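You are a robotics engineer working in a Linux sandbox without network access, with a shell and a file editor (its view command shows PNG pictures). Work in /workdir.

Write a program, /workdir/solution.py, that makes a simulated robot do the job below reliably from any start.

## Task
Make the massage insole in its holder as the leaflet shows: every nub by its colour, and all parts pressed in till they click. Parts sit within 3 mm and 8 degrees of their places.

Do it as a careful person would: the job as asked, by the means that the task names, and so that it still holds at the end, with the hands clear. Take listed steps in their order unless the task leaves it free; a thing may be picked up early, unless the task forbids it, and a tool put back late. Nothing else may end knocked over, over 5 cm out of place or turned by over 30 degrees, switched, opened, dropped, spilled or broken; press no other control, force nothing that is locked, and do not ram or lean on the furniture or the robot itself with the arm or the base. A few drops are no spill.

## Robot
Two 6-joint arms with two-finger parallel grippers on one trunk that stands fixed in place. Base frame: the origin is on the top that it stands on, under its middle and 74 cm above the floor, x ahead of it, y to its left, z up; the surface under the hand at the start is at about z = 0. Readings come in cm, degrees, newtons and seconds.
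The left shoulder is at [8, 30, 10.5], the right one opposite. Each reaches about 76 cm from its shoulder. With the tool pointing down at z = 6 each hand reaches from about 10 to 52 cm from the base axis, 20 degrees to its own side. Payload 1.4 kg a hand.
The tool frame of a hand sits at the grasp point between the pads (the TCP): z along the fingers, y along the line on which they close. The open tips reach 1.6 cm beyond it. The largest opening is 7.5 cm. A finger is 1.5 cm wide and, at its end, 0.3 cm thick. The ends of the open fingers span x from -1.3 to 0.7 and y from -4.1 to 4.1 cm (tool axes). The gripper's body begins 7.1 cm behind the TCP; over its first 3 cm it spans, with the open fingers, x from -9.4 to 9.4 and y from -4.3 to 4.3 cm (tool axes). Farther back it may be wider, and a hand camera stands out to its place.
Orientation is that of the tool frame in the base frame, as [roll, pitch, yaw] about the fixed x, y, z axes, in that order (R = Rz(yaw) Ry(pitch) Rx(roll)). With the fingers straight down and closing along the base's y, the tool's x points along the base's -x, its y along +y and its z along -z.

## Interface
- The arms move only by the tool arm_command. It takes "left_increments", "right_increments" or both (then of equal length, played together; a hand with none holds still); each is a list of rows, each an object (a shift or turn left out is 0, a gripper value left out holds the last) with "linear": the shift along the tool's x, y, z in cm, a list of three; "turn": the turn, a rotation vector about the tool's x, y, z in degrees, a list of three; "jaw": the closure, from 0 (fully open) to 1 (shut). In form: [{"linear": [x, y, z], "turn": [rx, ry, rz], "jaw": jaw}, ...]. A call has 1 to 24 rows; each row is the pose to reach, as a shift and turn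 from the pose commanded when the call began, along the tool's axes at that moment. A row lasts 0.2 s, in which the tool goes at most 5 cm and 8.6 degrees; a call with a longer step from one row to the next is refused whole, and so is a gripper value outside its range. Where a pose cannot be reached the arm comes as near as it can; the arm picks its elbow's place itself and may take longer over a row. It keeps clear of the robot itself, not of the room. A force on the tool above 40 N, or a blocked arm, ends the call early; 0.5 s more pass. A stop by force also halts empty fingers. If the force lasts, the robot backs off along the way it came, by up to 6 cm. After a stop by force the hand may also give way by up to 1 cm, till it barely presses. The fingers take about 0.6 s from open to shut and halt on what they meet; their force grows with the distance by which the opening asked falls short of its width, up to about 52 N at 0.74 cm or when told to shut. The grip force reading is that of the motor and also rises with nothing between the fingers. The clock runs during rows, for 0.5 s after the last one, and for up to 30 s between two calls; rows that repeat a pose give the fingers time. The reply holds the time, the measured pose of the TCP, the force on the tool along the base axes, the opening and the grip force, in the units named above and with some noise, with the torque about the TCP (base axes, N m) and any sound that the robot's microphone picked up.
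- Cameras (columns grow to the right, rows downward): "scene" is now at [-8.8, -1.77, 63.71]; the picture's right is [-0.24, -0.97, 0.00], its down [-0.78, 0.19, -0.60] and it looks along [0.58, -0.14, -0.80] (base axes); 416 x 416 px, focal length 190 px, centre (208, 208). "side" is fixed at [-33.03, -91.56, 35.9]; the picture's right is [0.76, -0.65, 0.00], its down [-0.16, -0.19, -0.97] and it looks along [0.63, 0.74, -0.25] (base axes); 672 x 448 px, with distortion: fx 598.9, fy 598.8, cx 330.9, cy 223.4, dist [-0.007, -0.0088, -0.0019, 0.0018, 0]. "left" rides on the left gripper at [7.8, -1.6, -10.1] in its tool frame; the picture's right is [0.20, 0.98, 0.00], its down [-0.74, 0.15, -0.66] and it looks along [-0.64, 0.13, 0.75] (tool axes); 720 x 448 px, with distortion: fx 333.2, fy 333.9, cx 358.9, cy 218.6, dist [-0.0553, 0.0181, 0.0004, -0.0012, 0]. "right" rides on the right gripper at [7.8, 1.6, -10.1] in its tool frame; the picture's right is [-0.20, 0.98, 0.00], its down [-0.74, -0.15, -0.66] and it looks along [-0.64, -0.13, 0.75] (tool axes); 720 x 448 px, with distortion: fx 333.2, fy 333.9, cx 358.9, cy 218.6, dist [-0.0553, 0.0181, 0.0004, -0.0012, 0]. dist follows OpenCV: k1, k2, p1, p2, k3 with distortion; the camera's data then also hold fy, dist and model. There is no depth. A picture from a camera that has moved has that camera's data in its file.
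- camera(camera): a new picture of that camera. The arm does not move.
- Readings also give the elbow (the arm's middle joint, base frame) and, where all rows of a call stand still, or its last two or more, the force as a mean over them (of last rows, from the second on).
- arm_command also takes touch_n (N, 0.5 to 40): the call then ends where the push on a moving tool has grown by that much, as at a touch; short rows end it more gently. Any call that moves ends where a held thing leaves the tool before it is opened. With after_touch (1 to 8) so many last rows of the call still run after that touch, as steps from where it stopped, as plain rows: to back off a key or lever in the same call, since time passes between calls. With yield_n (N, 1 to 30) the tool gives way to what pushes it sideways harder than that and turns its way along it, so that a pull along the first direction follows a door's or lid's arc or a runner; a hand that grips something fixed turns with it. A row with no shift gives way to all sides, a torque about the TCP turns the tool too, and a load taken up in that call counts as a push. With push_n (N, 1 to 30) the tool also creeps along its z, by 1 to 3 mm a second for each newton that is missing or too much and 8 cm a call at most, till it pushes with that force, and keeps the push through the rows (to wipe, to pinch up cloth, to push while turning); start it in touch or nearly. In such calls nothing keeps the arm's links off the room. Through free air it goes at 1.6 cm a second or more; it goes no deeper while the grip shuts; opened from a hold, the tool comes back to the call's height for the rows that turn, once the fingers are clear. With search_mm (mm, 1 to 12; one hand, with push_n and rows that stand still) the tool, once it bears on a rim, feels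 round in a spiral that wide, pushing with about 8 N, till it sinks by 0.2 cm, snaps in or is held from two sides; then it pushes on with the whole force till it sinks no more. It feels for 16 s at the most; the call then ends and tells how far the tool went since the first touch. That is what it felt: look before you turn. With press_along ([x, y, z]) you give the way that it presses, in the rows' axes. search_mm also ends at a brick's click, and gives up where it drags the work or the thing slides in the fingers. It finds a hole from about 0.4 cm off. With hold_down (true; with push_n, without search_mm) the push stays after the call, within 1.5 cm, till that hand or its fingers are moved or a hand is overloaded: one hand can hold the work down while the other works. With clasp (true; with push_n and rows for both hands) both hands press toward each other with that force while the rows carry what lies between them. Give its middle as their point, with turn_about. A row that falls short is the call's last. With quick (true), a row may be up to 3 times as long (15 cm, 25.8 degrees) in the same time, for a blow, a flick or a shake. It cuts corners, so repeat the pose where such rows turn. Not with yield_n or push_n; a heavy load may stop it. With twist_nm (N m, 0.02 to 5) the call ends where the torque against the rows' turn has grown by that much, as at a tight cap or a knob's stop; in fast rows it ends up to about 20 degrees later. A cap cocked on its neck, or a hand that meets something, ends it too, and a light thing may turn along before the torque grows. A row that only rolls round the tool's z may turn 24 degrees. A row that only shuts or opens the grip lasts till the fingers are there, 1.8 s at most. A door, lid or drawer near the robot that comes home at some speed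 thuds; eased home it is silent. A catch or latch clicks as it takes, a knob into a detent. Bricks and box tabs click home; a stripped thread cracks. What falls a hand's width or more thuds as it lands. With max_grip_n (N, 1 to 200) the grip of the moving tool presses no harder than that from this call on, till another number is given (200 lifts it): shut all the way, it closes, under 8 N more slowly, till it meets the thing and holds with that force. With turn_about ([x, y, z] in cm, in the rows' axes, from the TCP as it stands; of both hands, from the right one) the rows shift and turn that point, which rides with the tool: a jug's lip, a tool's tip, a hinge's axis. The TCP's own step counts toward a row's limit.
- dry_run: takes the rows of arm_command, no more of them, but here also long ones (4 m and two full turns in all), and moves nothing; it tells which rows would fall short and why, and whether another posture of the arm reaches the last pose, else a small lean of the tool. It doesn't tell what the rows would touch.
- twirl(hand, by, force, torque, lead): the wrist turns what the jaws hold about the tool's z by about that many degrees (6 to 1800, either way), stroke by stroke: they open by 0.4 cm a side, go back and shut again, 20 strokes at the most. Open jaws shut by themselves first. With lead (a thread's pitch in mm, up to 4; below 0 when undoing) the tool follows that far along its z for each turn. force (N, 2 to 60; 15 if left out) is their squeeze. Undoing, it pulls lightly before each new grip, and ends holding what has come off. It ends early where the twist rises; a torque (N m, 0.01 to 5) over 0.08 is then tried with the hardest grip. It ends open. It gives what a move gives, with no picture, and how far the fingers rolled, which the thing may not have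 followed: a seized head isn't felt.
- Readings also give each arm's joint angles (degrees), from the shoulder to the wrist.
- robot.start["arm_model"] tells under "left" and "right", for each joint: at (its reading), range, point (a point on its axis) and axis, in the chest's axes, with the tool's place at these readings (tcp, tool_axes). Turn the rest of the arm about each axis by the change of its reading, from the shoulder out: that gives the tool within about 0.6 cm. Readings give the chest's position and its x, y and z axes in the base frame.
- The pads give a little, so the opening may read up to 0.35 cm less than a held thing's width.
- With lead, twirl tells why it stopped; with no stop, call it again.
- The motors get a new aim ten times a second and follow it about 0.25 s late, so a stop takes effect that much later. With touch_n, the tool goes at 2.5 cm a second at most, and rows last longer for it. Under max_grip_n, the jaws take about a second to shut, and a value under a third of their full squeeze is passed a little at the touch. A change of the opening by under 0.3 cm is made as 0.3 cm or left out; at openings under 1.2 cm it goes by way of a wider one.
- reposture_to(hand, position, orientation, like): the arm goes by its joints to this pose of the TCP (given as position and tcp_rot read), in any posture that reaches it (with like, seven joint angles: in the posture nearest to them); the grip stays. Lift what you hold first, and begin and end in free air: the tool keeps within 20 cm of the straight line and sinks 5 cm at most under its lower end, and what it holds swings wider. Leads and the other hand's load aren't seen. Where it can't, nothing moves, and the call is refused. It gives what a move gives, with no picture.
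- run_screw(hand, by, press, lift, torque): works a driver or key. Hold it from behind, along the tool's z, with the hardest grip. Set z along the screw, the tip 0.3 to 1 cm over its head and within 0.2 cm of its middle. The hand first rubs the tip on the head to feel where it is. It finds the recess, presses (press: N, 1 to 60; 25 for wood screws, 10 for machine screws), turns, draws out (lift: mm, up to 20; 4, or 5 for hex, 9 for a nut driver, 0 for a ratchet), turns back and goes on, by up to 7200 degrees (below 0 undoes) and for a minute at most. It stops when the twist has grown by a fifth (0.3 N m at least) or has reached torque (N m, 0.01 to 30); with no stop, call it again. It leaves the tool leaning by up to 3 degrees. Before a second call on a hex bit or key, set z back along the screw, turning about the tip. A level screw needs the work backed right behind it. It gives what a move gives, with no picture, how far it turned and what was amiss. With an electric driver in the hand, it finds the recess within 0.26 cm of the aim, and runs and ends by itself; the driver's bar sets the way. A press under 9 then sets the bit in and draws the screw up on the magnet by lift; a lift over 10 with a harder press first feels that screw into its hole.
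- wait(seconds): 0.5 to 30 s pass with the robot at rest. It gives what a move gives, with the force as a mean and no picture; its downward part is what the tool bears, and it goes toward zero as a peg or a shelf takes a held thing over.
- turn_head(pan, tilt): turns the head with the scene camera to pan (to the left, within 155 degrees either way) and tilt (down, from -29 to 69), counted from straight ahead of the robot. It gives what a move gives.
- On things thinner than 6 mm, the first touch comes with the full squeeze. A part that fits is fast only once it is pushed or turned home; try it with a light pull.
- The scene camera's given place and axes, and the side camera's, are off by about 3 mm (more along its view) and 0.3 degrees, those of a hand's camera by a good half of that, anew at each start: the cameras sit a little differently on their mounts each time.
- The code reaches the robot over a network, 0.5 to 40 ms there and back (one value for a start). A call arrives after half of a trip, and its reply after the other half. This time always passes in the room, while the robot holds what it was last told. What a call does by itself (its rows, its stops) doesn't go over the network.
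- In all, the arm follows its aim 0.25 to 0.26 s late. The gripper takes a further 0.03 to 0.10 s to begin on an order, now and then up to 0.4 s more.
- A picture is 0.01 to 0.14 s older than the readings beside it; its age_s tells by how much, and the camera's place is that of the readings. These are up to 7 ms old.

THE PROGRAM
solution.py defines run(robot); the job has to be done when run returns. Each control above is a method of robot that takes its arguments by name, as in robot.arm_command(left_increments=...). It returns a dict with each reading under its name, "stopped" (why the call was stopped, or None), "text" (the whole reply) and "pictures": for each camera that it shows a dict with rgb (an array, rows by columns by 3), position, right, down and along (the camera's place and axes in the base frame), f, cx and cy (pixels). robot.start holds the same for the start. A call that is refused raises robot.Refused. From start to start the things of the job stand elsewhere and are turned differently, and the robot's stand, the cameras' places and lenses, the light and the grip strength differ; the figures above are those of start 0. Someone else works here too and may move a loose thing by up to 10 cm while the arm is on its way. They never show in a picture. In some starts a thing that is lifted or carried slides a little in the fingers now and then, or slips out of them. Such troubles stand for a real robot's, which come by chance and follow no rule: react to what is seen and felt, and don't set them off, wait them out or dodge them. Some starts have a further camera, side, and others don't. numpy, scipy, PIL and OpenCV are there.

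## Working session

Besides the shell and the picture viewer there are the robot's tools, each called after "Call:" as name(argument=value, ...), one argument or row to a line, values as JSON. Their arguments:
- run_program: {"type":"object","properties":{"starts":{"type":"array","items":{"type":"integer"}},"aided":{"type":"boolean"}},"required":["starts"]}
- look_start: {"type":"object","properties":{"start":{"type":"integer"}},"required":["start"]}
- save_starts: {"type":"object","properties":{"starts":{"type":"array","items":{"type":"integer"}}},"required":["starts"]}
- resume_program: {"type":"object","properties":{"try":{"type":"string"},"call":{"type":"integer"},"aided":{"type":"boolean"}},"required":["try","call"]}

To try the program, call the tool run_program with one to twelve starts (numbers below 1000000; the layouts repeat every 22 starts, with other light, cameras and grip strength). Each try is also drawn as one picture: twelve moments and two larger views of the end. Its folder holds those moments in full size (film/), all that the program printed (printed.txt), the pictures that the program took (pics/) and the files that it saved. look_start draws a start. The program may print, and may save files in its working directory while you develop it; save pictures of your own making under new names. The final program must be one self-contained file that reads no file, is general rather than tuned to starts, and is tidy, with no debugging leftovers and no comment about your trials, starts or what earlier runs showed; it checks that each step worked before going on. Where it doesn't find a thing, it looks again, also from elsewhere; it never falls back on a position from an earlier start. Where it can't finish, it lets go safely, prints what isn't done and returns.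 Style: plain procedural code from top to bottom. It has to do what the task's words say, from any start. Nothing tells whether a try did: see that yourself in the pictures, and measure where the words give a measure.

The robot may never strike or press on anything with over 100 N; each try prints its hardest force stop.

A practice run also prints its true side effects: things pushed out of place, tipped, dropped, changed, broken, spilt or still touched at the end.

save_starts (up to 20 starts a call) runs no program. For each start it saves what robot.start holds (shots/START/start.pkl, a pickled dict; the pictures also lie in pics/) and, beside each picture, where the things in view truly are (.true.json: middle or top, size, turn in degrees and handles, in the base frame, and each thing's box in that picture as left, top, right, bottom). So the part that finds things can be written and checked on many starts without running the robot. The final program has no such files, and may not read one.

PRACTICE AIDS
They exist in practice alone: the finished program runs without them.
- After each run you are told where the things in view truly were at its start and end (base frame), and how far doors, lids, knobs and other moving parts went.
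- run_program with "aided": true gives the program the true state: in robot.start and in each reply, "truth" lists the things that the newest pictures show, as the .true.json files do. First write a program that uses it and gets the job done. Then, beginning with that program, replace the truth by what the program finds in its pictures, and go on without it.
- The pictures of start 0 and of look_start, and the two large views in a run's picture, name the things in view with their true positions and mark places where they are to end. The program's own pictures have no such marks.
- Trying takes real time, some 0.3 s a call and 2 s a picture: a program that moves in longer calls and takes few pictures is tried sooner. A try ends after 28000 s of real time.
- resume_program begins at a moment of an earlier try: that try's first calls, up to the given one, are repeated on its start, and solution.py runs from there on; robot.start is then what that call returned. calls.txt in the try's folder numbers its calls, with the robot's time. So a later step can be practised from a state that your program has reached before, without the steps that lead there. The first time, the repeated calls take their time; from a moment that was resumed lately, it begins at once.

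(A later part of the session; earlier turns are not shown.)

```bash
cd /workdir; python3 -c "
import pickle,json,glob,os
import numpy as np
for i in range(26):
    s=pickle.load(open(f'shots/{i}/start.pkl','rb'))
    th={}
    nubs=[]
    for f in glob.glob(f'shots/{i}/pics/*.true.json'):
        for t in json.load(open(f))['things']:
            if 'nub' in t['name']:
                e=(t['name'][:3],tuple(t['centre'][:2]),t['yaw'])
                if e not in nubs: nubs.append(e)
            else: th[t['name']]=t
    print(i,list(s['pictures']),s['left_position'],s['right_position'],s['head pan, tilt'],s['scene']['position'] if 'scene' in s else s['pictures']['scene']['position'], s['pictures']['scene']['f'], s['pictures']['left']['f'],s['pictures']['right']['f'])
    for n,t in th.items():
        if 'shirt' in n: continue
        print('    ',n,t['centre'],t.get('size'),t.get('yaw'))
    print('    ',sorted(nubs,key=lambda e:(-round(e[1][1]/3),e[1][0])))
"
```

```text
0 ['scene', 'right', 'left', 'side'] [39.75, 29.51, 11.34] [18.79, -62.95, 11.72] [-13.8, 53.0] [-8.8  -1.77 63.71] 189.6 333.2 333.2
     insole holder [31.5, -19.1, 1.5] [13.0, 28.4, 2.9] -87.0
     moulded footbed [30.6, 7.5, 2.1] [9.2, 25.3, 0.8] -93.0
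     heel cushion [24.3, 20.7, 1.9] [4.0, 4.0, 1.6] -93.0
     arch support [36.3, 20.0, 2.1] [2.6, 4.7, 1.9] -93.0
     footbed board [30.9, 13.3, 0.9] [25.0, 29.0, 1.8] -93.0
     [('blu', (20.2, -33.6), -89.0), ('bla', (26.2, -33.5), -89.0), ('bla', (32.2, -33.4), -89.0), ('yel', (38.2, -33.4), -89.0), ('yel', (20.3, -39.6), -89.0), ('yel', (26.3, -39.5), -89.0), ('bla', (32.3, -39.4), -89.0), ('bla', (20.3, -45.6), -89.0), ('blu', (26.3, -45.5), -89.0), ('blu', (32.3, -45.4), -89.0)]
1 ['scene', 'right', 'left', 'side'] [39.81, 29.53, 10.72] [39.72, -29.52, 11.93] [9.0, 59.0] [-9.31  1.05 62.97] 205.5 333.2 333.2
     insole holder [32.0, 7.7, 1.5] [13.0, 28.4, 2.9] -94.0
     moulded footbed [31.8, 26.6, 2.1] [9.2, 25.3, 0.8] -88.0
     heel cushion [24.2, 39.2, 1.9] [4.0, 4.0, 1.6] -88.0
     arch support [36.2, 39.6, 2.1] [2.6, 4.7, 1.9] -88.0
     footbed board [31.5, 32.4, 0.9] [25.0, 29.0, 1.8] -88.0
     [('blu', (21.9, -15.3), -92.0), ('bla', (27.9, -15.5), -92.0), ('bla', (33.9, -15.7), -92.0), ('yel', (39.9, -16.0), -92.0), ('yel', (21.7, -21.3), -92.0), ('yel', (27.7, -21.5), -92.0), ('bla', (33.7, -21.7), -92.0), ('nub', (30.6, -23.1), -92.0), ('bla', (21.5, -27.3), -92.0), ('blu', (27.5, -27.5), -92.0), ('blu', (33.5, -27.7), -92.0)]
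2 ['scene', 'right', 'left', 'side'] [39.67, 29.52, 11.25] [39.76, -29.48, 11.88] [8.5, 46.8] [-8.11  1.18 64.55] 211.6 333.2 333.2
     insole holder [36.6, 5.3, 1.5] [13.0, 28.4, 2.9] -96.0
     moulded footbed [36.1, 23.8, 2.1] [9.2, 25.3, 0.8] -96.0
     heel cushion [30.5, 37.3, 1.9] [4.0, 4.0, 1.6] -96.0
     arch support [42.4, 36.0, 2.1] [2.6, 4.7, 1.9] -96.0
     footbed board [36.7, 29.6, 0.9] [25.0, 29.0, 1.8] -96.0
     [('blu', (26.3, -12.8), -100.0), ('bla', (32.2, -13.8), -100.0), ('bla', (38.1, -14.8), -100.0), ('yel', (44.0, -15.8), -100.0), ('yel', (25.3, -18.7), -100.0), ('yel', (31.2, -19.7), -100.0), ('nub', (33.9, -21.7), -100.0), ('bla', (37.1, -20.7), -100.0), ('bla', (24.2, -24.6), -100.0), ('blu', (30.2, -25.6), -100.0), ('blu', (36.1, -26.6), -100.0)]
3 ['scene', 'right', 'left', 'side'] [39.73, 29.54, 12.42] [39.78, -29.55, 12.66] [6.2, 54.6] [-8.79  0.79 63.51] 186.3 333.2 333.2
     insole holder [30.6, 5.7, 1.5] [13.0, 28.4, 2.9] -91.0
     moulded footbed [31.9, 25.9, 2.1] [9.2, 25.3, 0.8] -92.0
     heel cushion [25.3, 38.9, 1.9] [4.0, 4.0, 1.6] -92.0
     arch support [37.3, 38.5, 2.1] [2.6, 4.7, 1.9] -92.0
     footbed board [32.1, 31.7, 0.9] [25.0, 29.0, 1.8] -92.0
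     [('blu', (21.7, -13.4), -91.0), ('bla', (27.7, -13.5), -91.0), ('bla', (33.7, -13.6), -91.0), ('yel', (39.7, -13.7), -91.0), ('yel', (21.5, -19.4), -91.0), ('yel', (27.5, -19.5), -91.0), ('nub', (30.5, -21.1), -91.0), ('bla', (33.5, -19.6), -91.0), ('bla', (21.4, -25.4), -91.0), ('blu', (27.4, -25.5), -91.0), ('blu', (33.4, -25.6), -91.0)]
4 ['scene', 'right', 'left', 'side'] [39.47, 29.52, 11.4] [39.68, -29.53, 11.96] [9.8, 52.0] [-8.6   1.28 63.84] 175.7 333.2 333.2
     insole holder [32.1, 7.8, 1.5] [13.0, 28.4, 2.9] -84.0
     moulded footbed [31.7, 27.6, 2.1] [9.2, 25.3, 0.8] -90.0
     heel cushion [24.7, 40.4, 1.9] [4.0, 4.0, 1.6] -90.0
     arch support [36.7, 40.4, 2.1] [2.6, 4.7, 1.9] -90.0
     footbed board [31.7, 33.4, 0.9] [25.0, 29.0, 1.8] -90.0
     [('blu', (22.3, -13.7), -92.0), ('bla', (28.3, -13.9), -92.0), ('bla', (34.3, -14.1), -92.0), ('yel', (40.3, -14.3), -92.0), ('yel', (22.1, -19.7), -92.0), ('yel', (28.1, -19.9), -92.0), ('nub', (31.0, -21.5), -92.0), ('bla', (34.1, -20.1), -92.0), ('bla', (21.9, -25.7), -92.0), ('blu', (27.9, -25.9), -92.0), ('blu', (33.9, -26.1), -92.0)]
5 ['scene', 'right', 'left', 'side'] [39.73, 29.55, 11.3] [39.74, -29.54, 11.94] [8.7, 58.1] [-9.2   1.04 63.08] 188.4 333.2 333.2
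     insole holder [32.2, 11.7, 1.5] [13.0, 28.4, 2.9] -85.0
     moulded footbed [31.1, 27.7, 2.1] [9.2, 25.3, 0.8] -90.0
     heel cushion [24.0, 40.5, 1.9] [4.0, 4.0, 1.6] -90.0
     arch support [36.0, 40.5, 2.1] [2.6, 4.7, 1.9] -90.0
     footbed board [31.0, 33.5, 0.9] [25.0, 29.0, 1.8] -90.0
     [('blu', (22.2, -13.0), -92.0), ('bla', (28.2, -13.2), -92.0), ('bla', (34.2, -13.5), -92.0), ('yel', (40.2, -13.7), -92.0), ('yel', (22.0, -19.0), -92.0), ('yel', (28.0, -19.2), -92.0), ('bla', (34.0, -19.5), -92.0), ('nub', (30.9, -20.8), -92.0), ('bla', (21.7, -25.0), -92.0), ('blu', (27.7, -25.2), -92.0), ('blu', (33.7, -25.5), -92.0)]
6 ['scene', 'right', 'left', 'side'] [39.84, 29.57, 11.32] [16.1, -54.15, 12.49] [-15.1, 57.9] [-9.34 -1.8  63.1 ] 174.1 333.2 333.2
     insole holder [32.3, -18.7, 1.5] [13.0, 28.4, 2.9] -90.0
     moulded footbed [32.8, 6.1, 2.1] [9.2, 25.3, 0.8] -89.0
     heel cushion [25.5, 18.8, 1.9] [4.0, 4.0, 1.6] -89.0
     arch support [37.5, 19.0, 2.1] [2.6, 4.7, 1.9] -89.0
     footbed board [32.7, 11.9, 0.9] [25.0, 29.0, 1.8] -89.0
     [('blu', (21.1, -33.1), -93.0), ('bla', (27.1, -33.4), -93.0), ('bla', (33.1, -33.6), -93.0), ('yel', (39.1, -33.9), -93.0), ('yel', (20.8, -39.1), -93.0), ('yel', (26.8, -39.4), -93.0), ('bla', (32.8, -39.6), -93.0), ('bla', (20.6, -45.1), -93.0), ('blu', (26.6, -45.4), -93.0), ('blu', (32.6, -45.6), -93.0)]
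7 ['scene', 'right', 'left', 'side'] [39.51, 29.54, 11.88] [16.04, -54.26, 12.44] [-14.6, 58.5] [-9.39 -1.72 63.03] 172.6 333.2 333.2
     insole holder [32.8, -18.7, 1.5] [13.0, 28.4, 2.9] -87.0
     moulded footbed [29.9, 6.7, 2.1] [9.2, 25.3, 0.8] -94.0
     heel cushion [23.8, 20.0, 1.9] [4.0, 4.0, 1.6] -94.0
     arch support [35.8, 19.2, 2.1] [2.6, 4.7, 1.9] -94.0
     [('blu', (19.0, -36.4), -84.0), ('bla', (25.0, -35.8), -84.0), ('bla', (31.0, -35.2), -84.0), ('yel', (36.9, -34.6), -84.0), ('yel', (19.6, -42.4), -84.0), ('yel', (25.6, -41.8), -84.0), ('nub', (28.7, -42.9), -84.0), ('bla', (31.6, -41.2), -84.0), ('bla', (20.2, -48.3), -84.0), ('blu', (26.2, -47.7), -84.0), ('blu', (32.2, -47.1), -84.0)]
8 ['scene', 'right', 'left', 'side'] [39.17, 29.46, 11.3] [39.77, -29.51, 11.9] [7.7, 59.1] [-9.29  0.9  62.96] 189.0 333.2 333.2
     insole holder [32.8, 8.7, 1.5] [13.0, 28.4, 2.9] -94.0
     moulded footbed [31.6, 27.0, 2.1] [9.2, 25.3, 0.8] -88.0
     heel cushion [24.0, 39.6, 1.9] [4.0, 4.0, 1.6] -88.0
     arch support [36.0, 40.0, 2.1] [2.6, 4.7, 1.9] -88.0
     footbed board [31.3, 32.8, 0.9] [25.0, 29.0, 1.8] -88.0
     massage insole leaflet [59.5, 4.4, 13.3] [42.0, 19.3, 26.5] -90.0
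     [('blu', (21.7, -12.9), -92.0), ('bla', (27.7, -13.1), -92.0), ('bla', (33.7, -13.3), -92.0), ('yel', (39.7, -13.5), -92.0), ('yel', (21.5, -18.9), -92.0), ('yel', (27.5, -19.1), -92.0), ('bla', (33.5, -19.3), -92.0), ('nub', (30.5, -20.7), -92.0), ('bla', (21.3, -24.9), -92.0), ('blu', (27.3, -25.1), -92.0)]
9 ['scene', 'right', 'left', 'side'] [39.16, 29.56, 11.39] [39.72, -29.56, 11.93] [4.9, 65.1] [-9.98  0.52 62.28] 188.9 333.2 333.2
     insole holder [31.8, 7.9, 1.5] [13.0, 28.4, 2.9] -89.0
     moulded footbed [30.8, 24.1, 2.1] [9.2, 25.3, 0.8] -94.0
     heel cushion [24.6, 37.3, 1.9] [4.0, 4.0, 1.6] -94.0
     arch support [36.6, 36.5, 2.1] [2.6, 4.7, 1.9] -94.0
     footbed board [31.1, 29.9, 0.9] [25.0, 29.0, 1.8] -94.0
     [('blu', (21.4, -13.4), -88.0), ('bla', (27.4, -13.2), -88.0), ('bla', (33.4, -13.0), -88.0), ('yel', (39.4, -12.8), -88.0), ('yel', (21.6, -19.4), -88.0), ('yel', (27.6, -19.2), -88.0), ('bla', (33.6, -19.0), -88.0), ('nub', (30.7, -20.6), -88.0), ('bla', (21.8, -25.4), -88.0), ('blu', (27.8, -25.2), -88.0), ('blu', (33.8, -25.0), -88.0)]
10 ['scene', 'right', 'left', 'side'] [39.66, 29.53, 11.26] [18.86, -62.92, 11.61] [-16.2, 48.9] [-8.51 -2.17 64.27] 159.8 333.2 333.2
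     insole holder [30.9, -19.0, 1.5] [13.0, 28.4, 2.9] -92.0
     moulded footbed [31.3, 7.2, 2.1] [9.2, 25.3, 0.8] -89.0
     heel cushion [23.9, 19.8, 1.9] [4.0, 4.0, 1.6] -89.0
     arch support [35.9, 20.1, 2.1] [2.6, 4.7, 1.9] -89.0
     footbed board [31.1, 13.0, 0.9] [25.0, 29.0, 1.8] -89.0
     [('blu', (22.0, -34.0), -90.0), ('bla', (28.0, -34.0), -90.0), ('bla', (34.0, -34.0), -90.0), ('yel', (40.0, -34.0), -90.0), ('yel', (22.0, -40.0), -90.0), ('yel', (28.0, -40.0), -90.0), ('bla', (34.0, -40.0), -90.0), ('bla', (22.0, -46.0), -90.0), ('blu', (28.0, -46.0), -90.0), ('blu', (34.0, -46.0), -90.0)]
11 ['scene', 'right', 'left', 'side'] [39.62, 29.5, 11.19] [39.68, -29.5, 11.84] [8.9, 55.9] [-8.97  1.09 63.35] 169.6 333.2 333.2
     insole holder [31.6, 8.7, 1.5] [13.0, 28.4, 2.9] -92.0
     moulded footbed [31.8, 26.5, 2.1] [9.2, 25.3, 0.8] -91.0
     heel cushion [25.0, 39.4, 1.9] [4.0, 4.0, 1.6] -91.0
     arch support [37.0, 39.2, 2.1] [2.6, 4.7, 1.9] -91.0
     footbed board [31.9, 32.3, 0.9] [25.0, 29.0, 1.8] -91.0
     [('yel', (36.6, -12.6), -77.0), ('bla', (24.9, -15.2), -77.0), ('bla', (30.7, -13.9), -77.0), ('blu', (19.0, -16.5), -77.0), ('yel', (20.3, -22.4), -77.0), ('yel', (26.2, -21.1), -77.0), ('nub', (29.4, -21.9), -77.0), ('bla', (32.0, -19.8), -77.0), ('bla', (21.6, -28.2), -77.0), ('blu', (27.5, -26.9), -77.0), ('blu', (33.3, -25.6), -77.0)]
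12 ['scene', 'right', 'left', 'side'] [39.59, 29.51, 11.28] [39.71, -29.6, 11.95] [7.4, 50.8] [-8.44  0.98 64.01] 197.9 333.2 333.2
     insole holder [30.8, 6.8, 1.5] [13.0, 28.4, 2.9] -101.0
     moulded footbed [32.4, 26.1, 2.1] [9.2, 25.3, 0.8] -84.0
     heel cushion [23.9, 38.1, 1.9] [4.0, 4.0, 1.6] -84.0
     arch support [35.9, 39.4, 2.1] [2.6, 4.7, 1.9] -84.0
     footbed board [31.7, 31.9, 0.9] [25.0, 29.0, 1.8] -84.0
     [('blu', (22.0, -13.2), -90.0), ('bla', (28.0, -13.2), -90.0), ('bla', (34.0, -13.1), -90.0), ('yel', (40.0, -13.1), -90.0), ('yel', (22.0, -19.2), -90.0), ('yel', (28.0, -19.2), -90.0), ('bla', (34.0, -19.1), -90.0), ('nub', (31.0, -20.6), -90.0), ('bla', (22.1, -25.2), -90.0), ('blu', (28.1, -25.2), -90.0), ('blu', (34.1, -25.1), -90.0)]
13 ['scene', 'right', 'left', 'side'] [39.61, 29.49, 11.24] [39.77, -29.53, 11.9] [7.4, 56.3] [-8.99  0.92 63.3 ] 201.6 333.2 333.2
     insole holder [31.7, 7.9, 1.5] [13.0, 28.4, 2.9] -104.0
     moulded footbed [31.0, 26.6, 2.1] [9.2, 25.3, 0.8] -92.0
     heel cushion [24.3, 39.6, 1.9] [4.0, 4.0, 1.6] -92.0
     arch support [36.3, 39.2, 2.1] [2.6, 4.7, 1.9] -92.0
     footbed board [31.1, 32.4, 0.9] [25.0, 29.0, 1.8] -92.0
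     [('bla', (25.9, -15.9), -80.0), ('bla', (31.8, -14.8), -80.0), ('yel', (37.7, -13.8), -80.0), ('blu', (20.0, -16.9), -80.0), ('yel', (27.0, -21.8), -80.0), ('bla', (32.9, -20.7), -80.0), ('yel', (21.0, -22.8), -80.0), ('nub', (30.2, -22.7), -80.0), ('blu', (28.0, -27.7), -80.0), ('blu', (33.9, -26.6), -80.0), ('bla', (22.1, -28.7), -80.0)]
14 ['scene', 'right', 'left', 'side'] [39.84, 29.51, 11.39] [18.82, -62.98, 11.68] [-12.8, 56.3] [-9.1  -1.57 63.3 ] 158.0 333.2 333.2
     insole holder [32.4, -18.4, 1.5] [13.0, 28.4, 2.9] -86.0
     moulded footbed [31.9, 6.0, 2.1] [9.2, 25.3, 0.8] -91.0
     heel cushion [25.1, 18.9, 1.9] [4.0, 4.0, 1.6] -91.0
     arch support [37.1, 18.7, 2.1] [2.6, 4.7, 1.9] -91.0
     footbed board [32.0, 11.8, 0.9] [25.0, 29.0, 1.8] -91.0
     [('blu', (21.4, -34.7), -92.0), ('bla', (27.4, -34.9), -92.0), ('bla', (33.4, -35.0), -92.0), ('yel', (39.4, -35.2), -92.0), ('yel', (21.2, -40.7), -92.0), ('yel', (27.2, -40.9), -92.0), ('bla', (33.2, -41.0), -92.0), ('bla', (21.0, -46.7), -92.0), ('blu', (27.0, -46.9), -92.0), ('blu', (33.0, -47.0), -92.0)]
15 ['scene', 'right', 'left', 'side'] [39.84, 29.54, 11.41] [18.88, -62.91, 11.69] [-16.6, 62.4] [-9.86 -1.83 62.54] 180.3 333.2 333.2
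     insole holder [30.7, -18.1, 1.5] [13.0, 28.4, 2.9] -82.0
     moulded footbed [31.8, 7.3, 2.1] [9.2, 25.3, 0.8] -92.0
     heel cushion [25.1, 20.3, 1.9] [4.0, 4.0, 1.6] -92.0
     arch support [37.1, 19.9, 2.1] [2.6, 4.7, 1.9] -92.0
     footbed board [31.9, 13.1, 0.9] [25.0, 29.0, 1.8] -92.0
     [('blu', (21.5, -34.1), -96.0), ('bla', (27.5, -34.8), -96.0), ('bla', (33.4, -35.4), -96.0), ('yel', (39.4, -36.0), -96.0), ('yel', (20.9, -40.1), -96.0), ('yel', (26.9, -40.7), -96.0), ('bla', (32.8, -41.3), -96.0), ('bla', (20.3, -46.1), -96.0), ('blu', (26.2, -46.7), -96.0), ('blu', (32.2, -47.3), -96.0)]
16 ['scene', 'right', 'left', 'side'] [39.79, 29.49, 10.64] [39.63, -29.53, 11.9] [5.5, 62.7] [-9.67  0.61 62.55] 212.7 333.2 333.2
     insole holder [36.2, 6.3, 1.5] [13.0, 28.4, 2.9] -101.0
     moulded footbed [36.1, 27.7, 2.1] [9.2, 25.3, 0.8] -90.0
     heel cushion [29.0, 40.5, 1.9] [4.0, 4.0, 1.6] -90.0
     arch support [41.0, 40.5, 2.1] [2.6, 4.7, 1.9] -90.0
     footbed board [36.0, 33.5, 0.9] [25.0, 29.0, 1.8] -90.0
     [('blu', (25.1, -16.0), -89.0), ('bla', (31.1, -15.9), -89.0), ('bla', (37.1, -15.7), -89.0), ('yel', (43.1, -15.6), -89.0), ('yel', (25.3, -22.0), -89.0), ('yel', (31.3, -21.9), -89.0), ('bla', (37.3, -21.7), -89.0), ('nub', (34.3, -23.3), -89.0), ('bla', (25.4, -28.0), -89.0), ('blu', (31.4, -27.9), -89.0), ('blu', (37.4, -27.7), -89.0)]
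17 ['scene', 'right', 'left', 'side'] [39.71, 29.55, 11.19] [18.8, -62.91, 11.7] [-19.8, 54.9] [-9.04 -2.51 63.23] 167.2 333.2 333.2
     insole holder [31.8, -19.9, 1.5] [13.0, 28.4, 2.9] -93.0
     moulded footbed [31.6, 6.5, 2.1] [9.2, 25.3, 0.8] -89.0
     heel cushion [24.5, 19.2, 1.9] [4.0, 4.0, 1.6] -89.0
     arch support [36.5, 19.3, 2.1] [2.6, 4.7, 1.9] -89.0
     footbed board [31.5, 12.3, 0.9] [25.0, 29.0, 1.8] -89.0
     [('blu', (20.0, -35.8), -87.0), ('bla', (26.0, -35.5), -87.0), ('bla', (32.0, -35.3), -87.0), ('yel', (38.0, -35.0), -87.0), ('yel', (20.3, -41.8), -87.0), ('yel', (26.3, -41.5), -87.0), ('bla', (32.3, -41.3), -87.0), ('bla', (20.6, -47.8), -87.0), ('blu', (26.6, -47.5), -87.0), ('blu', (32.6, -47.3), -87.0)]
18 ['scene', 'right', 'left', 'side'] [39.74, 29.49, 10.99] [39.87, -29.53, 11.89] [7.5, 53.4] [-8.69  0.96 63.66] 180.7 333.2 333.2
     insole holder [31.3, 8.1, 1.5] [13.0, 28.4, 2.9] -96.0
     moulded footbed [31.7, 25.9, 2.1] [9.2, 25.3, 0.8] -93.0
     heel cushion [25.3, 39.0, 1.9] [4.0, 4.0, 1.6] -93.0
     arch support [37.3, 38.4, 2.1] [2.6, 4.7, 1.9] -93.0
     footbed board [31.9, 31.7, 0.9] [25.0, 29.0, 1.8] -93.0
     [('blu', (19.8, -12.5), -91.0), ('bla', (25.8, -12.7), -91.0), ('bla', (31.8, -12.8), -91.0), ('yel', (37.8, -12.9), -91.0), ('yel', (19.7, -18.5), -91.0), ('yel', (25.7, -18.7), -91.0), ('bla', (31.7, -18.8), -91.0), ('nub', (28.7, -20.2), -91.0), ('bla', (19.6, -24.5), -91.0), ('blu', (25.6, -24.7), -91.0), ('blu', (31.6, -24.8), -91.0)]
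19 ['scene', 'right', 'left', 'side'] [39.7, 29.5, 11.29] [18.88, -62.88, 11.66] [-12.0, 57.3] [-9.19 -1.45 63.18] 158.8 333.2 333.2
     insole holder [31.2, -20.5, 1.5] [13.0, 28.4, 2.9] -88.0
     moulded footbed [31.5, 6.3, 2.1] [9.2, 25.3, 0.8] -86.0
     heel cushion [23.7, 18.7, 1.9] [4.0, 4.0, 1.6] -86.0
     arch support [35.7, 19.4, 2.1] [2.6, 4.7, 1.9] -86.0
     footbed board [31.1, 12.1, 0.9] [25.0, 29.0, 1.8] -86.0
     [('blu', (20.4, -36.0), -85.0), ('bla', (26.4, -35.5), -85.0), ('bla', (32.4, -35.1), -85.0), ('yel', (38.4, -34.6), -85.0), ('yel', (20.9, -42.0), -85.0), ('yel', (26.9, -41.5), -85.0), ('bla', (32.9, -41.1), -85.0), ('bla', (21.4, -48.0), -85.0), ('blu', (27.4, -47.5), -85.0), ('blu', (33.3, -47.0), -85.0)]
20 ['scene', 'right', 'left', 'side'] [39.54, 29.48, 10.88] [18.91, -62.82, 11.87] [-14.0, 64.6] [-10.07  -1.48  62.34] 208.8 333.2 333.2
     insole holder [30.5, -19.2, 1.5] [13.0, 28.4, 2.9] -94.0
     moulded footbed [31.2, 6.9, 2.1] [9.2, 25.3, 0.8] -93.0
     heel cushion [24.9, 20.1, 1.9] [4.0, 4.0, 1.6] -93.0
     arch support [36.8, 19.4, 2.1] [2.6, 4.7, 1.9] -93.0
     footbed board [31.5, 12.7, 0.9] [25.0, 29.0, 1.8] -93.0
     [('blu', (22.0, -34.0), -90.0), ('bla', (28.0, -34.0), -90.0), ('bla', (34.0, -34.0), -90.0), ('yel', (40.0, -34.0), -90.0), ('yel', (22.0, -40.0), -90.0), ('yel', (28.0, -40.0), -90.0), ('bla', (34.0, -40.0), -90.0), ('bla', (22.0, -46.0), -90.0), ('blu', (28.0, -46.0), -90.0), ('blu', (34.0, -46.0), -90.0)]
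21 ['scene', 'right', 'left', 'side'] [39.65, 29.5, 11.25] [18.87, -62.91, 11.68] [-18.4, 64.6] [-10.2   -1.94  62.34] 186.6 333.2 333.2
     insole holder [30.6, -18.0, 1.5] [13.0, 28.4, 2.9] -84.0
     moulded footbed [31.1, 7.7, 2.1] [9.2, 25.3, 0.8] -90.0
     heel cushion [24.0, 20.5, 1.9] [4.0, 4.0, 1.6] -90.0
     arch support [36.0, 20.5, 2.1] [2.6, 4.7, 1.9] -90.0
     footbed board [31.0, 13.5, 0.9] [25.0, 29.0, 1.8] -90.0
     [('bla', (31.6, -34.0), -84.0), ('yel', (37.5, -33.3), -84.0), ('blu', (19.6, -35.3), -84.0), ('bla', (25.6, -34.7), -84.0), ('bla', (32.2, -40.0), -84.0), ('yel', (20.3, -41.3), -84.0), ('yel', (26.3, -40.6), -84.0), ('blu', (32.9, -45.9), -84.0), ('bla', (21.0, -47.2), -84.0), ('blu', (26.9, -46.6), -84.0)]
22 ['scene', 'right', 'left', 'side'] [39.79, 29.51, 11.34] [18.77, -62.94, 11.71] [-13.4, 63.3] [-9.9  -1.45 62.48] 215.6 333.2 333.2
     insole holder [31.5, -19.1, 1.5] [13.0, 28.4, 2.9] -87.0
     moulded footbed [30.6, 7.5, 2.1] [9.2, 25.3, 0.8] -93.0
     heel cushion [24.3, 20.7, 1.9] [4.0, 4.0, 1.6] -93.0
     arch support [36.3, 20.0, 2.1] [2.6, 4.7, 1.9] -93.0
     footbed board [30.9, 13.3, 0.9] [25.0, 29.0, 1.8] -93.0
     [('blu', (20.2, -33.6), -89.0), ('bla', (26.2, -33.5), -89.0), ('bla', (32.2, -33.4), -89.0), ('yel', (38.2, -33.4), -89.0), ('yel', (20.3, -39.6), -89.0), ('yel', (26.3, -39.5), -89.0), ('bla', (32.3, -39.4), -89.0), ('bla', (20.3, -45.6), -89.0), ('blu', (26.3, -45.5), -89.0), ('blu', (32.3, -45.4), -89.0)]
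23 ['scene', 'right', 'left', 'side'] [39.82, 29.53, 10.68] [39.75, -29.51, 11.89] [5.3, 56.1] [-8.93  0.65 63.33] 175.0 333.2 333.2
     insole holder [32.0, 7.7, 1.5] [13.0, 28.4, 2.9] -94.0
     moulded footbed [31.8, 26.6, 2.1] [9.2, 25.3, 0.8] -88.0
     heel cushion [24.2, 39.2, 1.9] [4.0, 4.0, 1.6] -88.0
     arch support [36.2, 39.6, 2.1] [2.6, 4.7, 1.9] -88.0
     footbed board [31.5, 32.4, 0.9] [25.0, 29.0, 1.8] -88.0
     [('blu', (21.9, -15.3), -92.0), ('bla', (27.9, -15.5), -92.0), ('bla', (33.9, -15.7), -92.0), ('yel', (39.9, -16.0), -92.0), ('yel', (21.7, -21.3), -92.0), ('yel', (27.7, -21.5), -92.0), ('bla', (33.7, -21.7), -92.0), ('nub', (30.6, -23.1), -92.0), ('bla', (21.5, -27.3), -92.0), ('blu', (27.5, -27.5), -92.0), ('blu', (33.5, -27.7), -92.0)]
24 ['scene', 'right', 'left', 'side'] [39.68, 29.54, 11.26] [39.77, -29.48, 11.88] [8.7, 51.3] [-8.5   1.16 63.94] 212.7 333.2 333.2
     insole holder [36.6, 5.3, 1.5] [13.0, 28.4, 2.9] -96.0
     moulded footbed [36.1, 23.8, 2.1] [9.2, 25.3, 0.8] -96.0
     heel cushion [30.5, 37.3, 1.9] [4.0, 4.0, 1.6] -96.0
     arch support [42.4, 36.0, 2.1] [2.6, 4.7, 1.9] -96.0
     footbed board [36.7, 29.6, 0.9] [25.0, 29.0, 1.8] -96.0
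     [('blu', (26.3, -12.8), -100.0), ('bla', (32.2, -13.8), -100.0), ('bla', (38.1, -14.8), -100.0), ('yel', (44.0, -15.8), -100.0), ('yel', (25.3, -18.7), -100.0), ('yel', (31.2, -19.7), -100.0), ('nub', (33.9, -21.7), -100.0), ('bla', (37.1, -20.7), -100.0), ('bla', (24.2, -24.6), -100.0), ('blu', (30.2, -25.6), -100.0), ('blu', (36.1, -26.6), -100.0)]
25 ['scene', 'right', 'left', 'side'] [39.71, 29.54, 12.42] [39.75, -29.55, 12.64] [13.1, 56.3] [-9.11  1.61 63.29] 163.8 333.2 333.2
     insole holder [30.6, 5.7, 1.5] [13.0, 28.4, 2.9] -91.0
     moulded footbed [31.9, 25.9, 2.1] [9.2, 25.3, 0.8] -92.0
     arch support [37.3, 38.5, 2.1] [2.6, 4.7, 1.9] -92.0
     footbed board [32.1, 31.7, 0.9] [25.0, 29.0, 1.8] -92.0
     massage insole leaflet [59.3, 8.1, 13.3] [42.0, 19.3, 26.5] -91.0
     [('blu', (21.7, -13.4), -91.0), ('bla', (27.7, -13.5), -91.0), ('bla', (33.7, -13.6), -91.0), ('yel', (39.7, -13.7), -91.0), ('yel', (21.5, -19.4), -91.0), ('yel', (27.5, -19.5), -91.0), ('nub', (30.5, -21.1), -91.0), ('bla', (33.5, -19.6), -91.0), ('bla', (21.4, -25.4), -91.0), ('blu', (27.4, -25.5), -91.0), ('blu', (33.4, -25.6), -91.0)]
```

```bash
cd /workdir; python3 -c "
import cv2,numpy as np
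ims=[cv2.imread(f'shots/{i}/pics/000_side.png') for i in range(22)]
a=[cv2.resize(i,(504,336),interpolation=cv2.INTER_AREA) for i in ims[1:13]]
cv2.imwrite(f'tmp/m0.png',np.vstack([np.hstack(a[r*3:r*3+3]) for r in range(4)]))
"; cat shots/1/pics/000_side.json; echo;  cat shots/2/pics/000_side.json
```

```text
{"position": [37.26, -76.56, 41.12], "right": [0.9502, 0.3116, 0.0], "down": [0.1289, -0.3931, -0.9104], "along": [-0.2837, 0.8651, -0.4136], "f": 598.9, "cx": 330.9, "cy": 223.4, "fy": 598.8, "dist": [-0.007, -0.0088, -0.0019, 0.0018, 0], "model": "radial", "age_s": 0.081}
{"position": [12.99, 86.01, 41.12], "right": [-0.976, -0.2177, 0.0], "down": [-0.0832, 0.3732, -0.924], "along": [0.2011, -0.9018, -0.3824], "f": 598.9, "cx": 330.9, "cy": 223.4, "fy": 598.8, "dist": [-0.007, -0.0088, -0.0019, 0.0018, 0], "model": "radial", "age_s": 0.048}
```

View /workdir/tmp/m0.png

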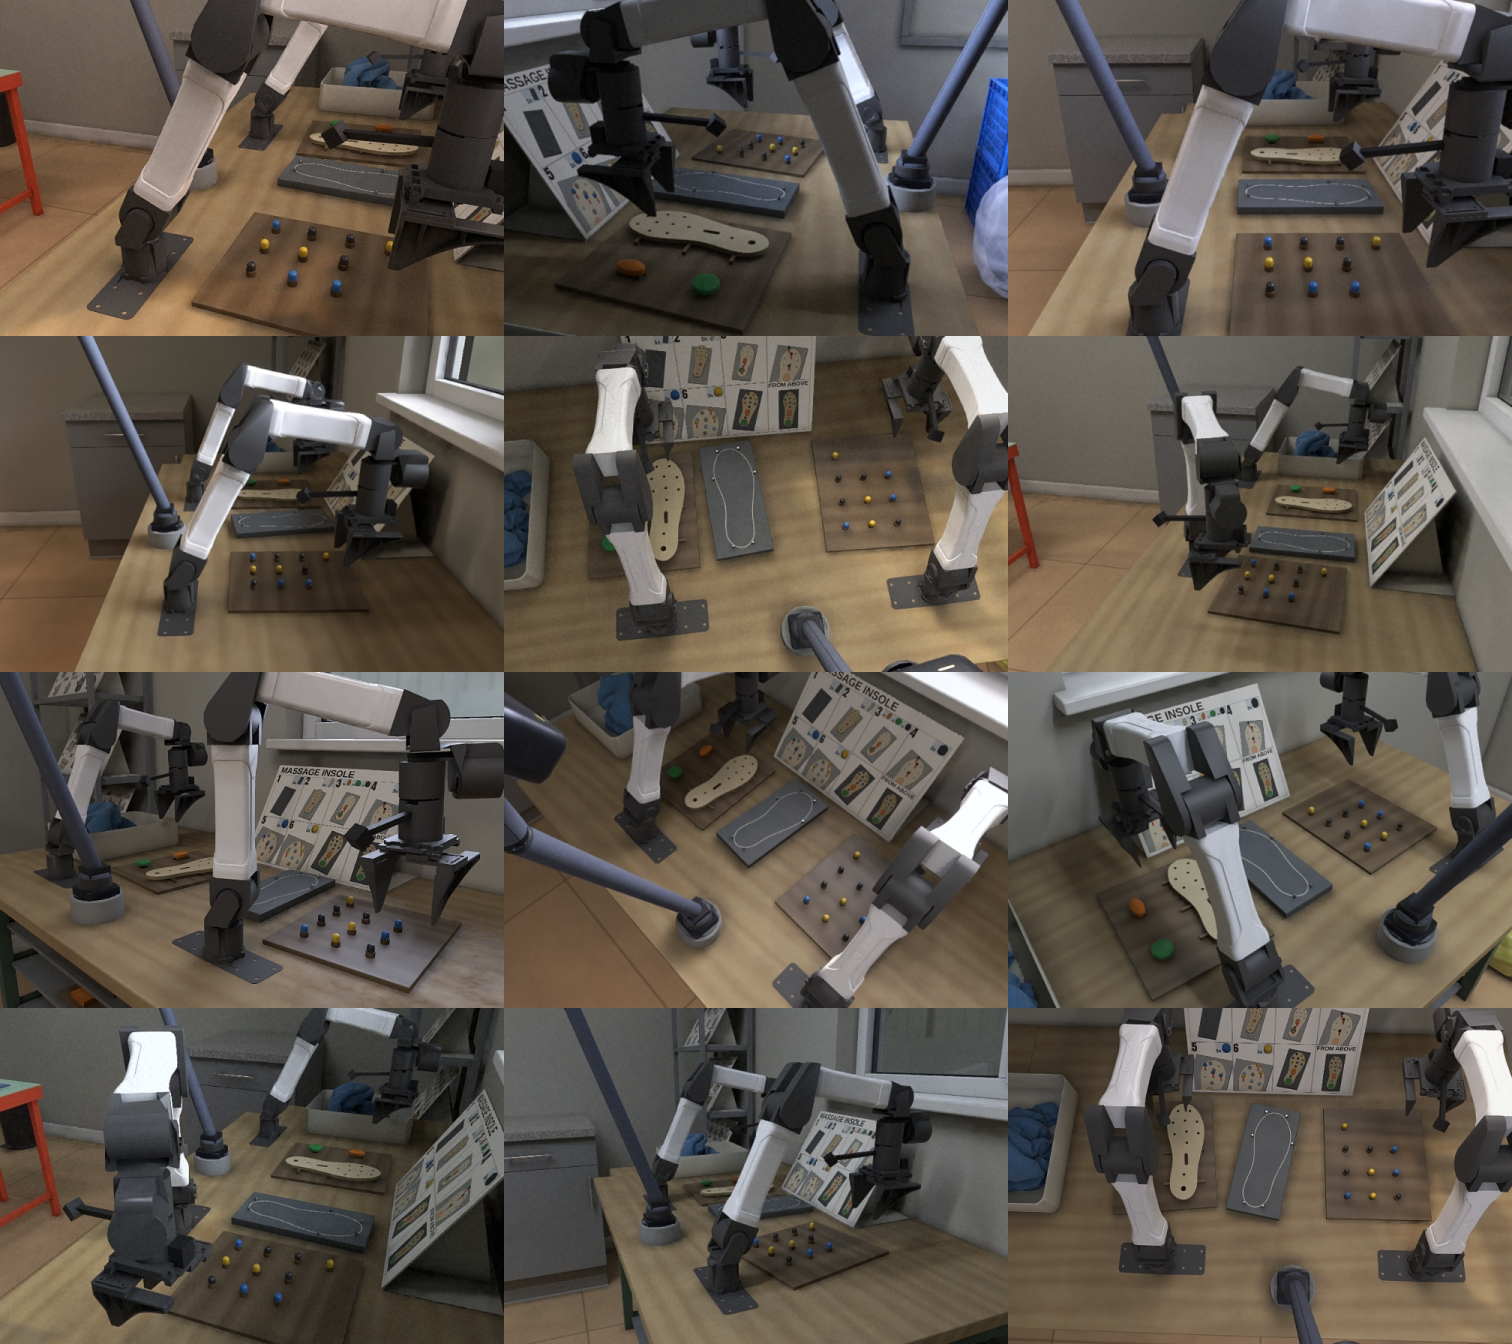

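```bash
mkdir -p /workdir/dev; cd /workdir/dev; cat > kin.py <<'EOF'
import numpy as np, pickle
from scipy.spatial.transform import Rotation as Rot
from scipy.optimize import least_squares
S=pickle.load(open('/workdir/shots/1/start.pkl','rb'))
AM=S['arm_model']; CH=np.array([0,0,10.5])
IDX=[0,1,3,4,5,6]
def fk(hand,q,AM=AM):
    m=AM[hand]; R=np.eye(3); t=np.zeros(3); pts=[]
    for k,i in enumerate(IDX):
        a=np.array(m['axis'][i]); a=a/np.linalg.norm(a); p=np.array(m['point'][i])
        pts.append(R@p+t+CH)
        Ri=Rot.from_rotvec(a*np.radians(q[k]-m['at'][i])).as_matrix()
        t=R@(p-Ri@p)+t; R=R@Ri
    return R@np.array(m['tcp'])+t+CH, R@np.array(m['tool_axes']).T, pts
def ik(hand,p,R,q0=None):
    m=AM[hand]
    lo=np.array([m['range'][i][0] for i in IDX]); hi=np.array([m['range'][i][1] for i in IDX]); lo[2]=15
    if q0 is None:
        sy=30 if hand=='left' else -30
        b=np.degrees(np.arctan2(p[1]-sy,p[0]-6))
        yaw=np.degrees(np.arctan2(-R[1,1]*0-R[0,1],R[1,1]))
        q0=np.array([-b if hand=='left' else b,35,70,70,90,np.clip((yaw-b)*(1 if hand=='left' else -1),-110,110)])
    def f(q):
        a,B,_=fk(hand,q)
        return np.r_[a-p,Rot.from_matrix(B@R.T).as_rotvec()*20]
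    r=least_squares(f,np.clip(q0,lo+.1,hi-.1),bounds=(lo,hi))
    return r.x,np.linalg.norm(r.fun)
def tool(yaw,tilt=0,roll=0):
    return Rot.from_euler('ZYX',[yaw,-tilt,roll],degrees=True).as_matrix()@np.diag([-1.,1,-1])
if __name__=='__main__':
    print(AM['left']); print(AM['right'])
    for tilt in (0,10,20,30,40):
        for yaw in (0,45,90,115):
            row=[]
            for z in (3,8,13):
                ok=[r for r in range(6,80,1) if ik('right',np.array([6+r,-30,z]),tool(yaw,tilt))[1]<0.1]
                row.append((ok[0],ok[-1]) if ok else None)
            print(tilt,yaw,row)
EOF
time python3 kin.py
```

```text
{'at': [0.52, 25.2, 0.0, 77.88, 77.51, 89.59, 0.61], 'range': [[-148.0, 173.0], [-88.0, 118.0], [0.0, 0.0], [2.0, 175.0], [-88.0, 88.0], [2.0, 178.0], [-118.0, 118.0]], 'point': [[6.0, 30.0, -4.09], [8.0, 29.98, 0.0], [8.0, 29.98, 0.0], [19.24, 29.88, 23.89], [44.46, 29.65, 24.19], [48.34, 29.62, 16.75], [44.35, 29.63, 13.26]], 'axis': [[0.0, 0.0, -1.0], [0.009, 1.0, 0.0], [0.0, 0.0, 0.0], [0.009, 1.0, 0.0], [0.009, 1.0, 0.0], [0.9999, -0.009, -0.0103], [0.0104, 0.0071, 0.9999]], 'slides': [False, False, False, False, False, False, False], 'tcp': [39.81, 29.53, 0.21], 'tool_axes': [[-0.9999, -0.0017, 0.0104], [-0.0017, 1.0, -0.0071], [-0.0104, -0.0071, -0.9999]]}
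{'at': [0.55, 26.16, 0.0, 73.92, 81.57, 89.59, 0.71], 'range': [[-148.0, 173.0], [-88.0, 118.0], [0.0, 0.0], [2.0, 175.0], [-88.0, 88.0], [2.0, 178.0], [-118.0, 118.0]], 'point': [[6.0, -30.0, -4.09], [8.0, -29.98, 0.0], [8.0, -29.98, 0.0], [19.64, -29.87, 23.7], [44.81, -29.63, 25.32], [48.55, -29.6, 17.81], [44.5, -29.61, 14.39]], 'axis': [[0.0, 0.0, 1.0], [-0.0095, 1.0, 0.0], [0.0, 0.0, 0.0], [-0.0095, 1.0, 0.0], [-0.0095, 1.0, 0.0], [-0.9995, -0.0095, 0.0289], [-0.0289, 0.0069, -0.9996]], 'slides': [False, False, False, False, False, False, False], 'tcp': [39.72, -29.51, 1.43], 'tool_axes': [[-0.9996, 0.0028, 0.0289], [0.003, 1.0, 0.0068], [-0.0289, 0.0069, -0.9996]]}
0 0 [(6, 46), (6, 43), (7, 38)]
0 45 [(6, 47), (6, 44), (8, 39)]
0 90 [(6, 50), (6, 47), (11, 42)]
0 115 [(6, 52), (7, 49), (13, 44)]
10 0 [(6, 50), (6, 48), (6, 45)]
10 45 [(6, 50), (6, 48), (7, 44)]
10 90 [(6, 50), (6, 47), (11, 41)]
10 115 [(6, 49), (8, 46), (15, 39)]
20 0 [(6, 55), (6, 53), (6, 50)]
20 45 [(6, 53), (6, 51), (8, 48)]
20 90 [(6, 50), (8, 46), (14, 41)]
20 115 [(42, 46), None, None]
30 0 [(6, 59), (6, 57), (6, 55)]
30 45 [(6, 56), (7, 55), (9, 52)]
30 90 [(10, 49), (10, 46), (17, 39)]
30 115 [None, None, None]
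40 0 [(10, 64), (6, 62), (6, 60)]
40 45 [(8, 60), (10, 58), (12, 55)]
40 90 [(18, 48), (18, 44), (23, 35)]
40 115 [None, None, None]
real	4m2.673s
user	4m1.933s
sys	0m0.297s
```

```bash
cd /workdir/dev; cat > lib0.py <<'EOF'
import pickle, os, sys, time
import numpy as np, cv2
from scipy.spatial.transform import Rotation as Rot

LAST = {}
LOG = []

def note(r):
    LAST.update({k: v for k, v in r.items() if k != 'pictures'})
    return r

def pose(hand):
    return np.array(LAST[hand + '_position']), Rot.from_euler('xyz', LAST[hand + '_tcp_rot'], degrees=True).as_matrix()

def tool(yaw, tilt=0.0, roll=0.0):
    return Rot.from_euler('ZYX', [yaw, -tilt, roll], degrees=True).as_matrix() @ np.diag([-1., 1, -1])

def rows_to(hand, p, R, jaw=None, step=4.0, turn=7.0, least=1):
    p0, R0 = pose(hand)
    d = R0.T @ (np.asarray(p, float) - p0)
    w = Rot.from_matrix(R0.T @ R).as_rotvec(degrees=True)
    n = int(max(least, np.ceil(np.linalg.norm(d) / step), np.ceil(np.linalg.norm(w) / turn)))
    rows = [{'linear': (d * k / n).tolist(), 'turn': (w * k / n).tolist()} for k in range(1, n + 1)]
    if jaw is not None:
        for r in rows: r['jaw'] = jaw
    return rows

def go(robot, hand, p, R, jaw=None, step=4.0, least=1, **kw):
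    rows = rows_to(hand, p, R, jaw, step, least=least)
    r = note(robot.arm_command(**{hand + '_increments': rows[:24]}, **kw))
    if len(rows) > 24 and not r['stopped']:
        return go(robot, hand, p, R, jaw, step, **kw)
    a, B = pose(hand)
    print('go', hand, np.round(p, 2), 'err', np.round(a - p, 2), np.round(Rot.from_matrix(B @ R.T).as_rotvec(degrees=True), 1),
          'F', r[hand + '_contact_force'], r['stopped'], list(r.get('pictures', {})))
    return r

def snap(robot, cam, name):
    r = note(robot.camera(camera=cam))
    pickle.dump(r, open(name + '.pkl', 'wb'))
    return r
EOF
cat > ex1.py <<'EOF'

def run(robot):
    note(robot.start)
    print(os.getcwd(), os.path.exists('/workdir/dev/lib0.py'), [a for a in dir(robot) if a[0] != '_'])
    r = go(robot, 'right', [40, -20, 18], tool(20, 15))
    print(r['text']); print(r.keys())
    go(robot, 'right', [44, -6, 16], tool(15, 25))
    r = snap(robot, 'right', 'leaf1')
    print(r['text']); print(r.keys())
    go(robot, 'right', [46, -8, 11], tool(15, 25))
    snap(robot, 'right', 'leaf2')
    go(robot, 'right', [44, -4, 22], tool(15, 30))
    snap(robot, 'right', 'leaf3')
    go(robot, 'right', [36, -20, 12], tool(0, 0))
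    snap(robot, 'right', 'nubs1')
    go(robot, 'right', [34, -21, 6], tool(0, 30))
    snap(robot, 'right', 'nubs2')
    go(robot, 'right', [34, -21, 6], tool(0, 30), jaw=0.85, least=4)
    snap(robot, 'right', 'nubs3')
    go(robot, 'right', [34, -25, 12], tool(0, 0), jaw=0)
    go(robot, 'left', [38, 27, 12], tool(0, 0))
    snap(robot, 'left', 'foot1')
    go(robot, 'left', [36, 27, 14], tool(0, -15))
    snap(robot, 'left', 'foot2')
    go(robot, 'left', [31, 36, 8], tool(-80, 0))
    snap(robot, 'left', 'foot3')
    go(robot, 'left', [38, 39, 6], tool(0, 25))
    snap(robot, 'left', 'parts1')
    go(robot, 'left', [31, 39, 7], tool(0, 0))
    snap(robot, 'left', 'parts2')
    go(robot, 'left', [31, 30, 12], tool(-30, 0))
    go(robot, 'left', [32, 4, 10], tool(-80, 0))
    snap(robot, 'left', 'hold1')
    go(robot, 'left', [42, 8, 7], tool(-20, 20))
    snap(robot, 'left', 'hold2')
    go(robot, 'left', [44, 14, 17], tool(-15, 30))
    snap(robot, 'left', 'leaf4')
    go(robot, 'left', [38, 29, 12], tool(0, 0))
EOF
cat lib0.py ex1.py > ../solution.py
```

```text
(no output)
```

Call:
run_program(
  starts=[1],
  aided=true,
)

```text
start 1: the program ran to its end; ended at 29 s after 32 calls; force stops 0; side effects: none; picture: runs/003_start1/film.png
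truly, at the start (base frame, cm): insole holder middle [32.0, 7.7, 1.5], turned -94.0 degrees; moulded footbed middle [31.8, 26.6, 2.1], turned -88.0 degrees; heel cushion middle [24.2, 39.2, 1.9], turned -88.0 degrees; arch support middle [36.2, 39.6, 2.1], turned -88.0 degrees; black massage nub middle [27.9, -15.5, 2.1], turned -92.0 degrees; yellow massage nub middle [39.9, -16.0, 2.1], turned -92.0 degrees; blue massage nub middle [21.9, -15.3, 2.1], turned -92.0 degrees; black massage nub middle [33.7, -21.7, 2.1], turned -92.0 degrees; yellow massage nub middle [27.7, -21.5, 2.1], turned -92.0 degrees; yellow massage nub middle [21.7, -21.3, 2.1], turned -92.0 degrees; blue massage nub middle [33.5, -27.7, 2.1], turned -92.0 degrees; blue massage nub middle [27.5, -27.5, 2.1], turned -92.0 degrees; black massage nub middle [21.5, -27.3, 2.1], turned -92.0 degrees; black massage nub middle [33.9, -15.7, 2.1], turned -92.0 degrees; footbed board middle [31.5, 32.4, 0.9], turned -88.0 degrees; nub board middle [30.6, -23.1, 0.9], turned -92.0 degrees
truly, at the end (base frame, cm): insole holder middle [32.0, 7.7, 1.5], turned -94.0 degrees; moulded footbed middle [31.8, 26.6, 2.1], turned -88.0 degrees; heel cushion middle [24.2, 39.2, 1.9], turned -88.0 degrees; arch support middle [36.2, 39.6, 2.1], turned -88.0 degrees; black massage nub middle [27.9, -15.5, 2.1], turned -92.0 degrees; yellow massage nub middle [39.9, -16.0, 2.1], turned -92.0 degrees; blue massage nub middle [21.9, -15.3, 2.1], turned -92.0 degrees; black massage nub middle [33.7, -21.7, 2.1], turned -92.0 degrees; yellow massage nub middle [27.7, -21.5, 2.1], turned -92.0 degrees; yellow massage nub middle [21.7, -21.3, 2.1], turned -92.0 degrees; blue massage nub middle [33.5, -27.7, 2.1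], turned -92.0 degrees; blue massage nub middle [27.5, -27.5, 2.1], turned -92.0 degrees; black massage nub middle [21.5, -27.3, 2.1], turned -92.0 degrees; black massage nub middle [33.9, -15.7, 2.1], turned -92.0 degrees; nub board middle [30.6, -23.1, 0.9], turned -92.0 degrees; footbed board middle [31.5, 32.4, 0.9], turned -88.0 degrees
t_position: [39.91, -20.13, 17.34]
right_tcp_rot: [179.9, 13.2, -160.8]
right_contact_force: [-2.2, 0.2, -2.0]
right_moment: [-0.01, 0.02, -0.05]
right_finger_gap: 7.5
right_finger_force: 0.0
right_joint angles: [16.2, 16.8, 0.0, 73.3, 76.8, 89.2, -2.9]
right_elbow: [15.2, -27.3, 35.81]
right joints allow a turn about the tool's z of: [120.0, -120.0]
chest position: [0.0, -0.0, 10.5]
chest axes: [[1.0, 0.0, 0.0], [0.0, 1.0, 0.0], [0.0, 0.0, 1.0]]
head pan, tilt: [9.0, 59.0]
dict_keys(['stopped', 'text', 'time', 'left_position', 'left_tcp_rot', 'left_contact_force', 'left_moment', 'left_finger_gap', 'left_finger_force', 'left_joint angles', 'left_elbow', 'right_position', 'right_tcp_rot', 'right_contact_force', 'right_moment', 'right_finger_gap', 'right_finger_force', 'right_joint angles', 'right_elbow', "right joints allow a turn about the tool's z of", 'chest position', 'chest axes', 'head pan, tilt', 'truth', 'pictures'])
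go right [44 -6 16] err [-0.7  -0.21  1.09] [ 0.7 -1.5  1.1] F [-5.7, -4.9, -4.4] None []
taken
dict_keys(['stopped', 'text', 'taken', 'truth', 'pictures'])
go right [46 -8 11] err [0.37 0.27 0.56] [ 0.2 -1.  -0.5] F [0.0, 0.4, 1.7] None []
go right [44 -4 22] err [ 0.2   0.36 -0.39] [0.4 0.1 0.3] F [1.2, 1.5, 1.6] None []
go right [ 36 -20  12] err [ 0.4  -0.3  -0.33] [-1.5  0.5 -0.1] F [0.2, 0.7, 0.3] None []
go right [ 34 -21   6] err [-0.2  -0.01  0.27] [1.1 0.6 0.3] F [3.7, 1.0, 1.7] None []
go right [ 34 -21   6] err [-0.15  0.06  0.2 ] [-0.3 -0.4 -0.2] F [0.5, 0.0, 1.5] None []
go right [ 34 -25  12] err [-0.35 -0.04 -0.14] [-0.3 -0.5 -0.5] F [-5.2, 0.4, -2.0] None []
go left [38 27 12] err [-0.07  0.29 -0.12] [-0.1  0.2 -0.2] F [6.7, -0.5, 1.5] None []
go left [36 27 14] err [ 1.46  0.07 -0.99] [  0.  -10.3  -0. ] F [-1.2, 0.9, -0.2] None []
go left [31 36  8] err [-0.68 -0.23  0.22] [0.3 3.  0.3] F [0.9, -1.2, -0.2] None []
go left [38 39  6] err [ 0.03 -0.29  0.22] [-0.4 -0.6 -1.2] F [0.1, -0.6, 0.6] None []
go left [31 39  7] err [-0.17  0.04 -0.33] [-0.1 -0.4  1. ] F [-4.4, -1.7, -0.8] None []
go left [31 30 12] err [ 0.15 -0.03 -0.48] [-0.1  1.2  0.7] F [3.4, -0.4, -0.4] None []
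go left [32  4 10] err [-0.43  0.41  0.69] [-0.4 -1.  -0.1] F [-3.9, 5.0, -2.1] None []
go left [42  8  7] err [-0.04 -0.42 -0.63] [ 1.2  1.2 -1.4] F [-0.4, 0.7, -0.2] None []
go left [44 14 17] err [-0.06 -0.3  -0.26] [-0.2  0.   0.7] F [-1.6, -0.1, -3.6] None []
go left [38 29 12] err [0.1  0.3  0.29] [-0.1 -1.5  0.1] F [-5.7, -0.6, -3.0] None []
```

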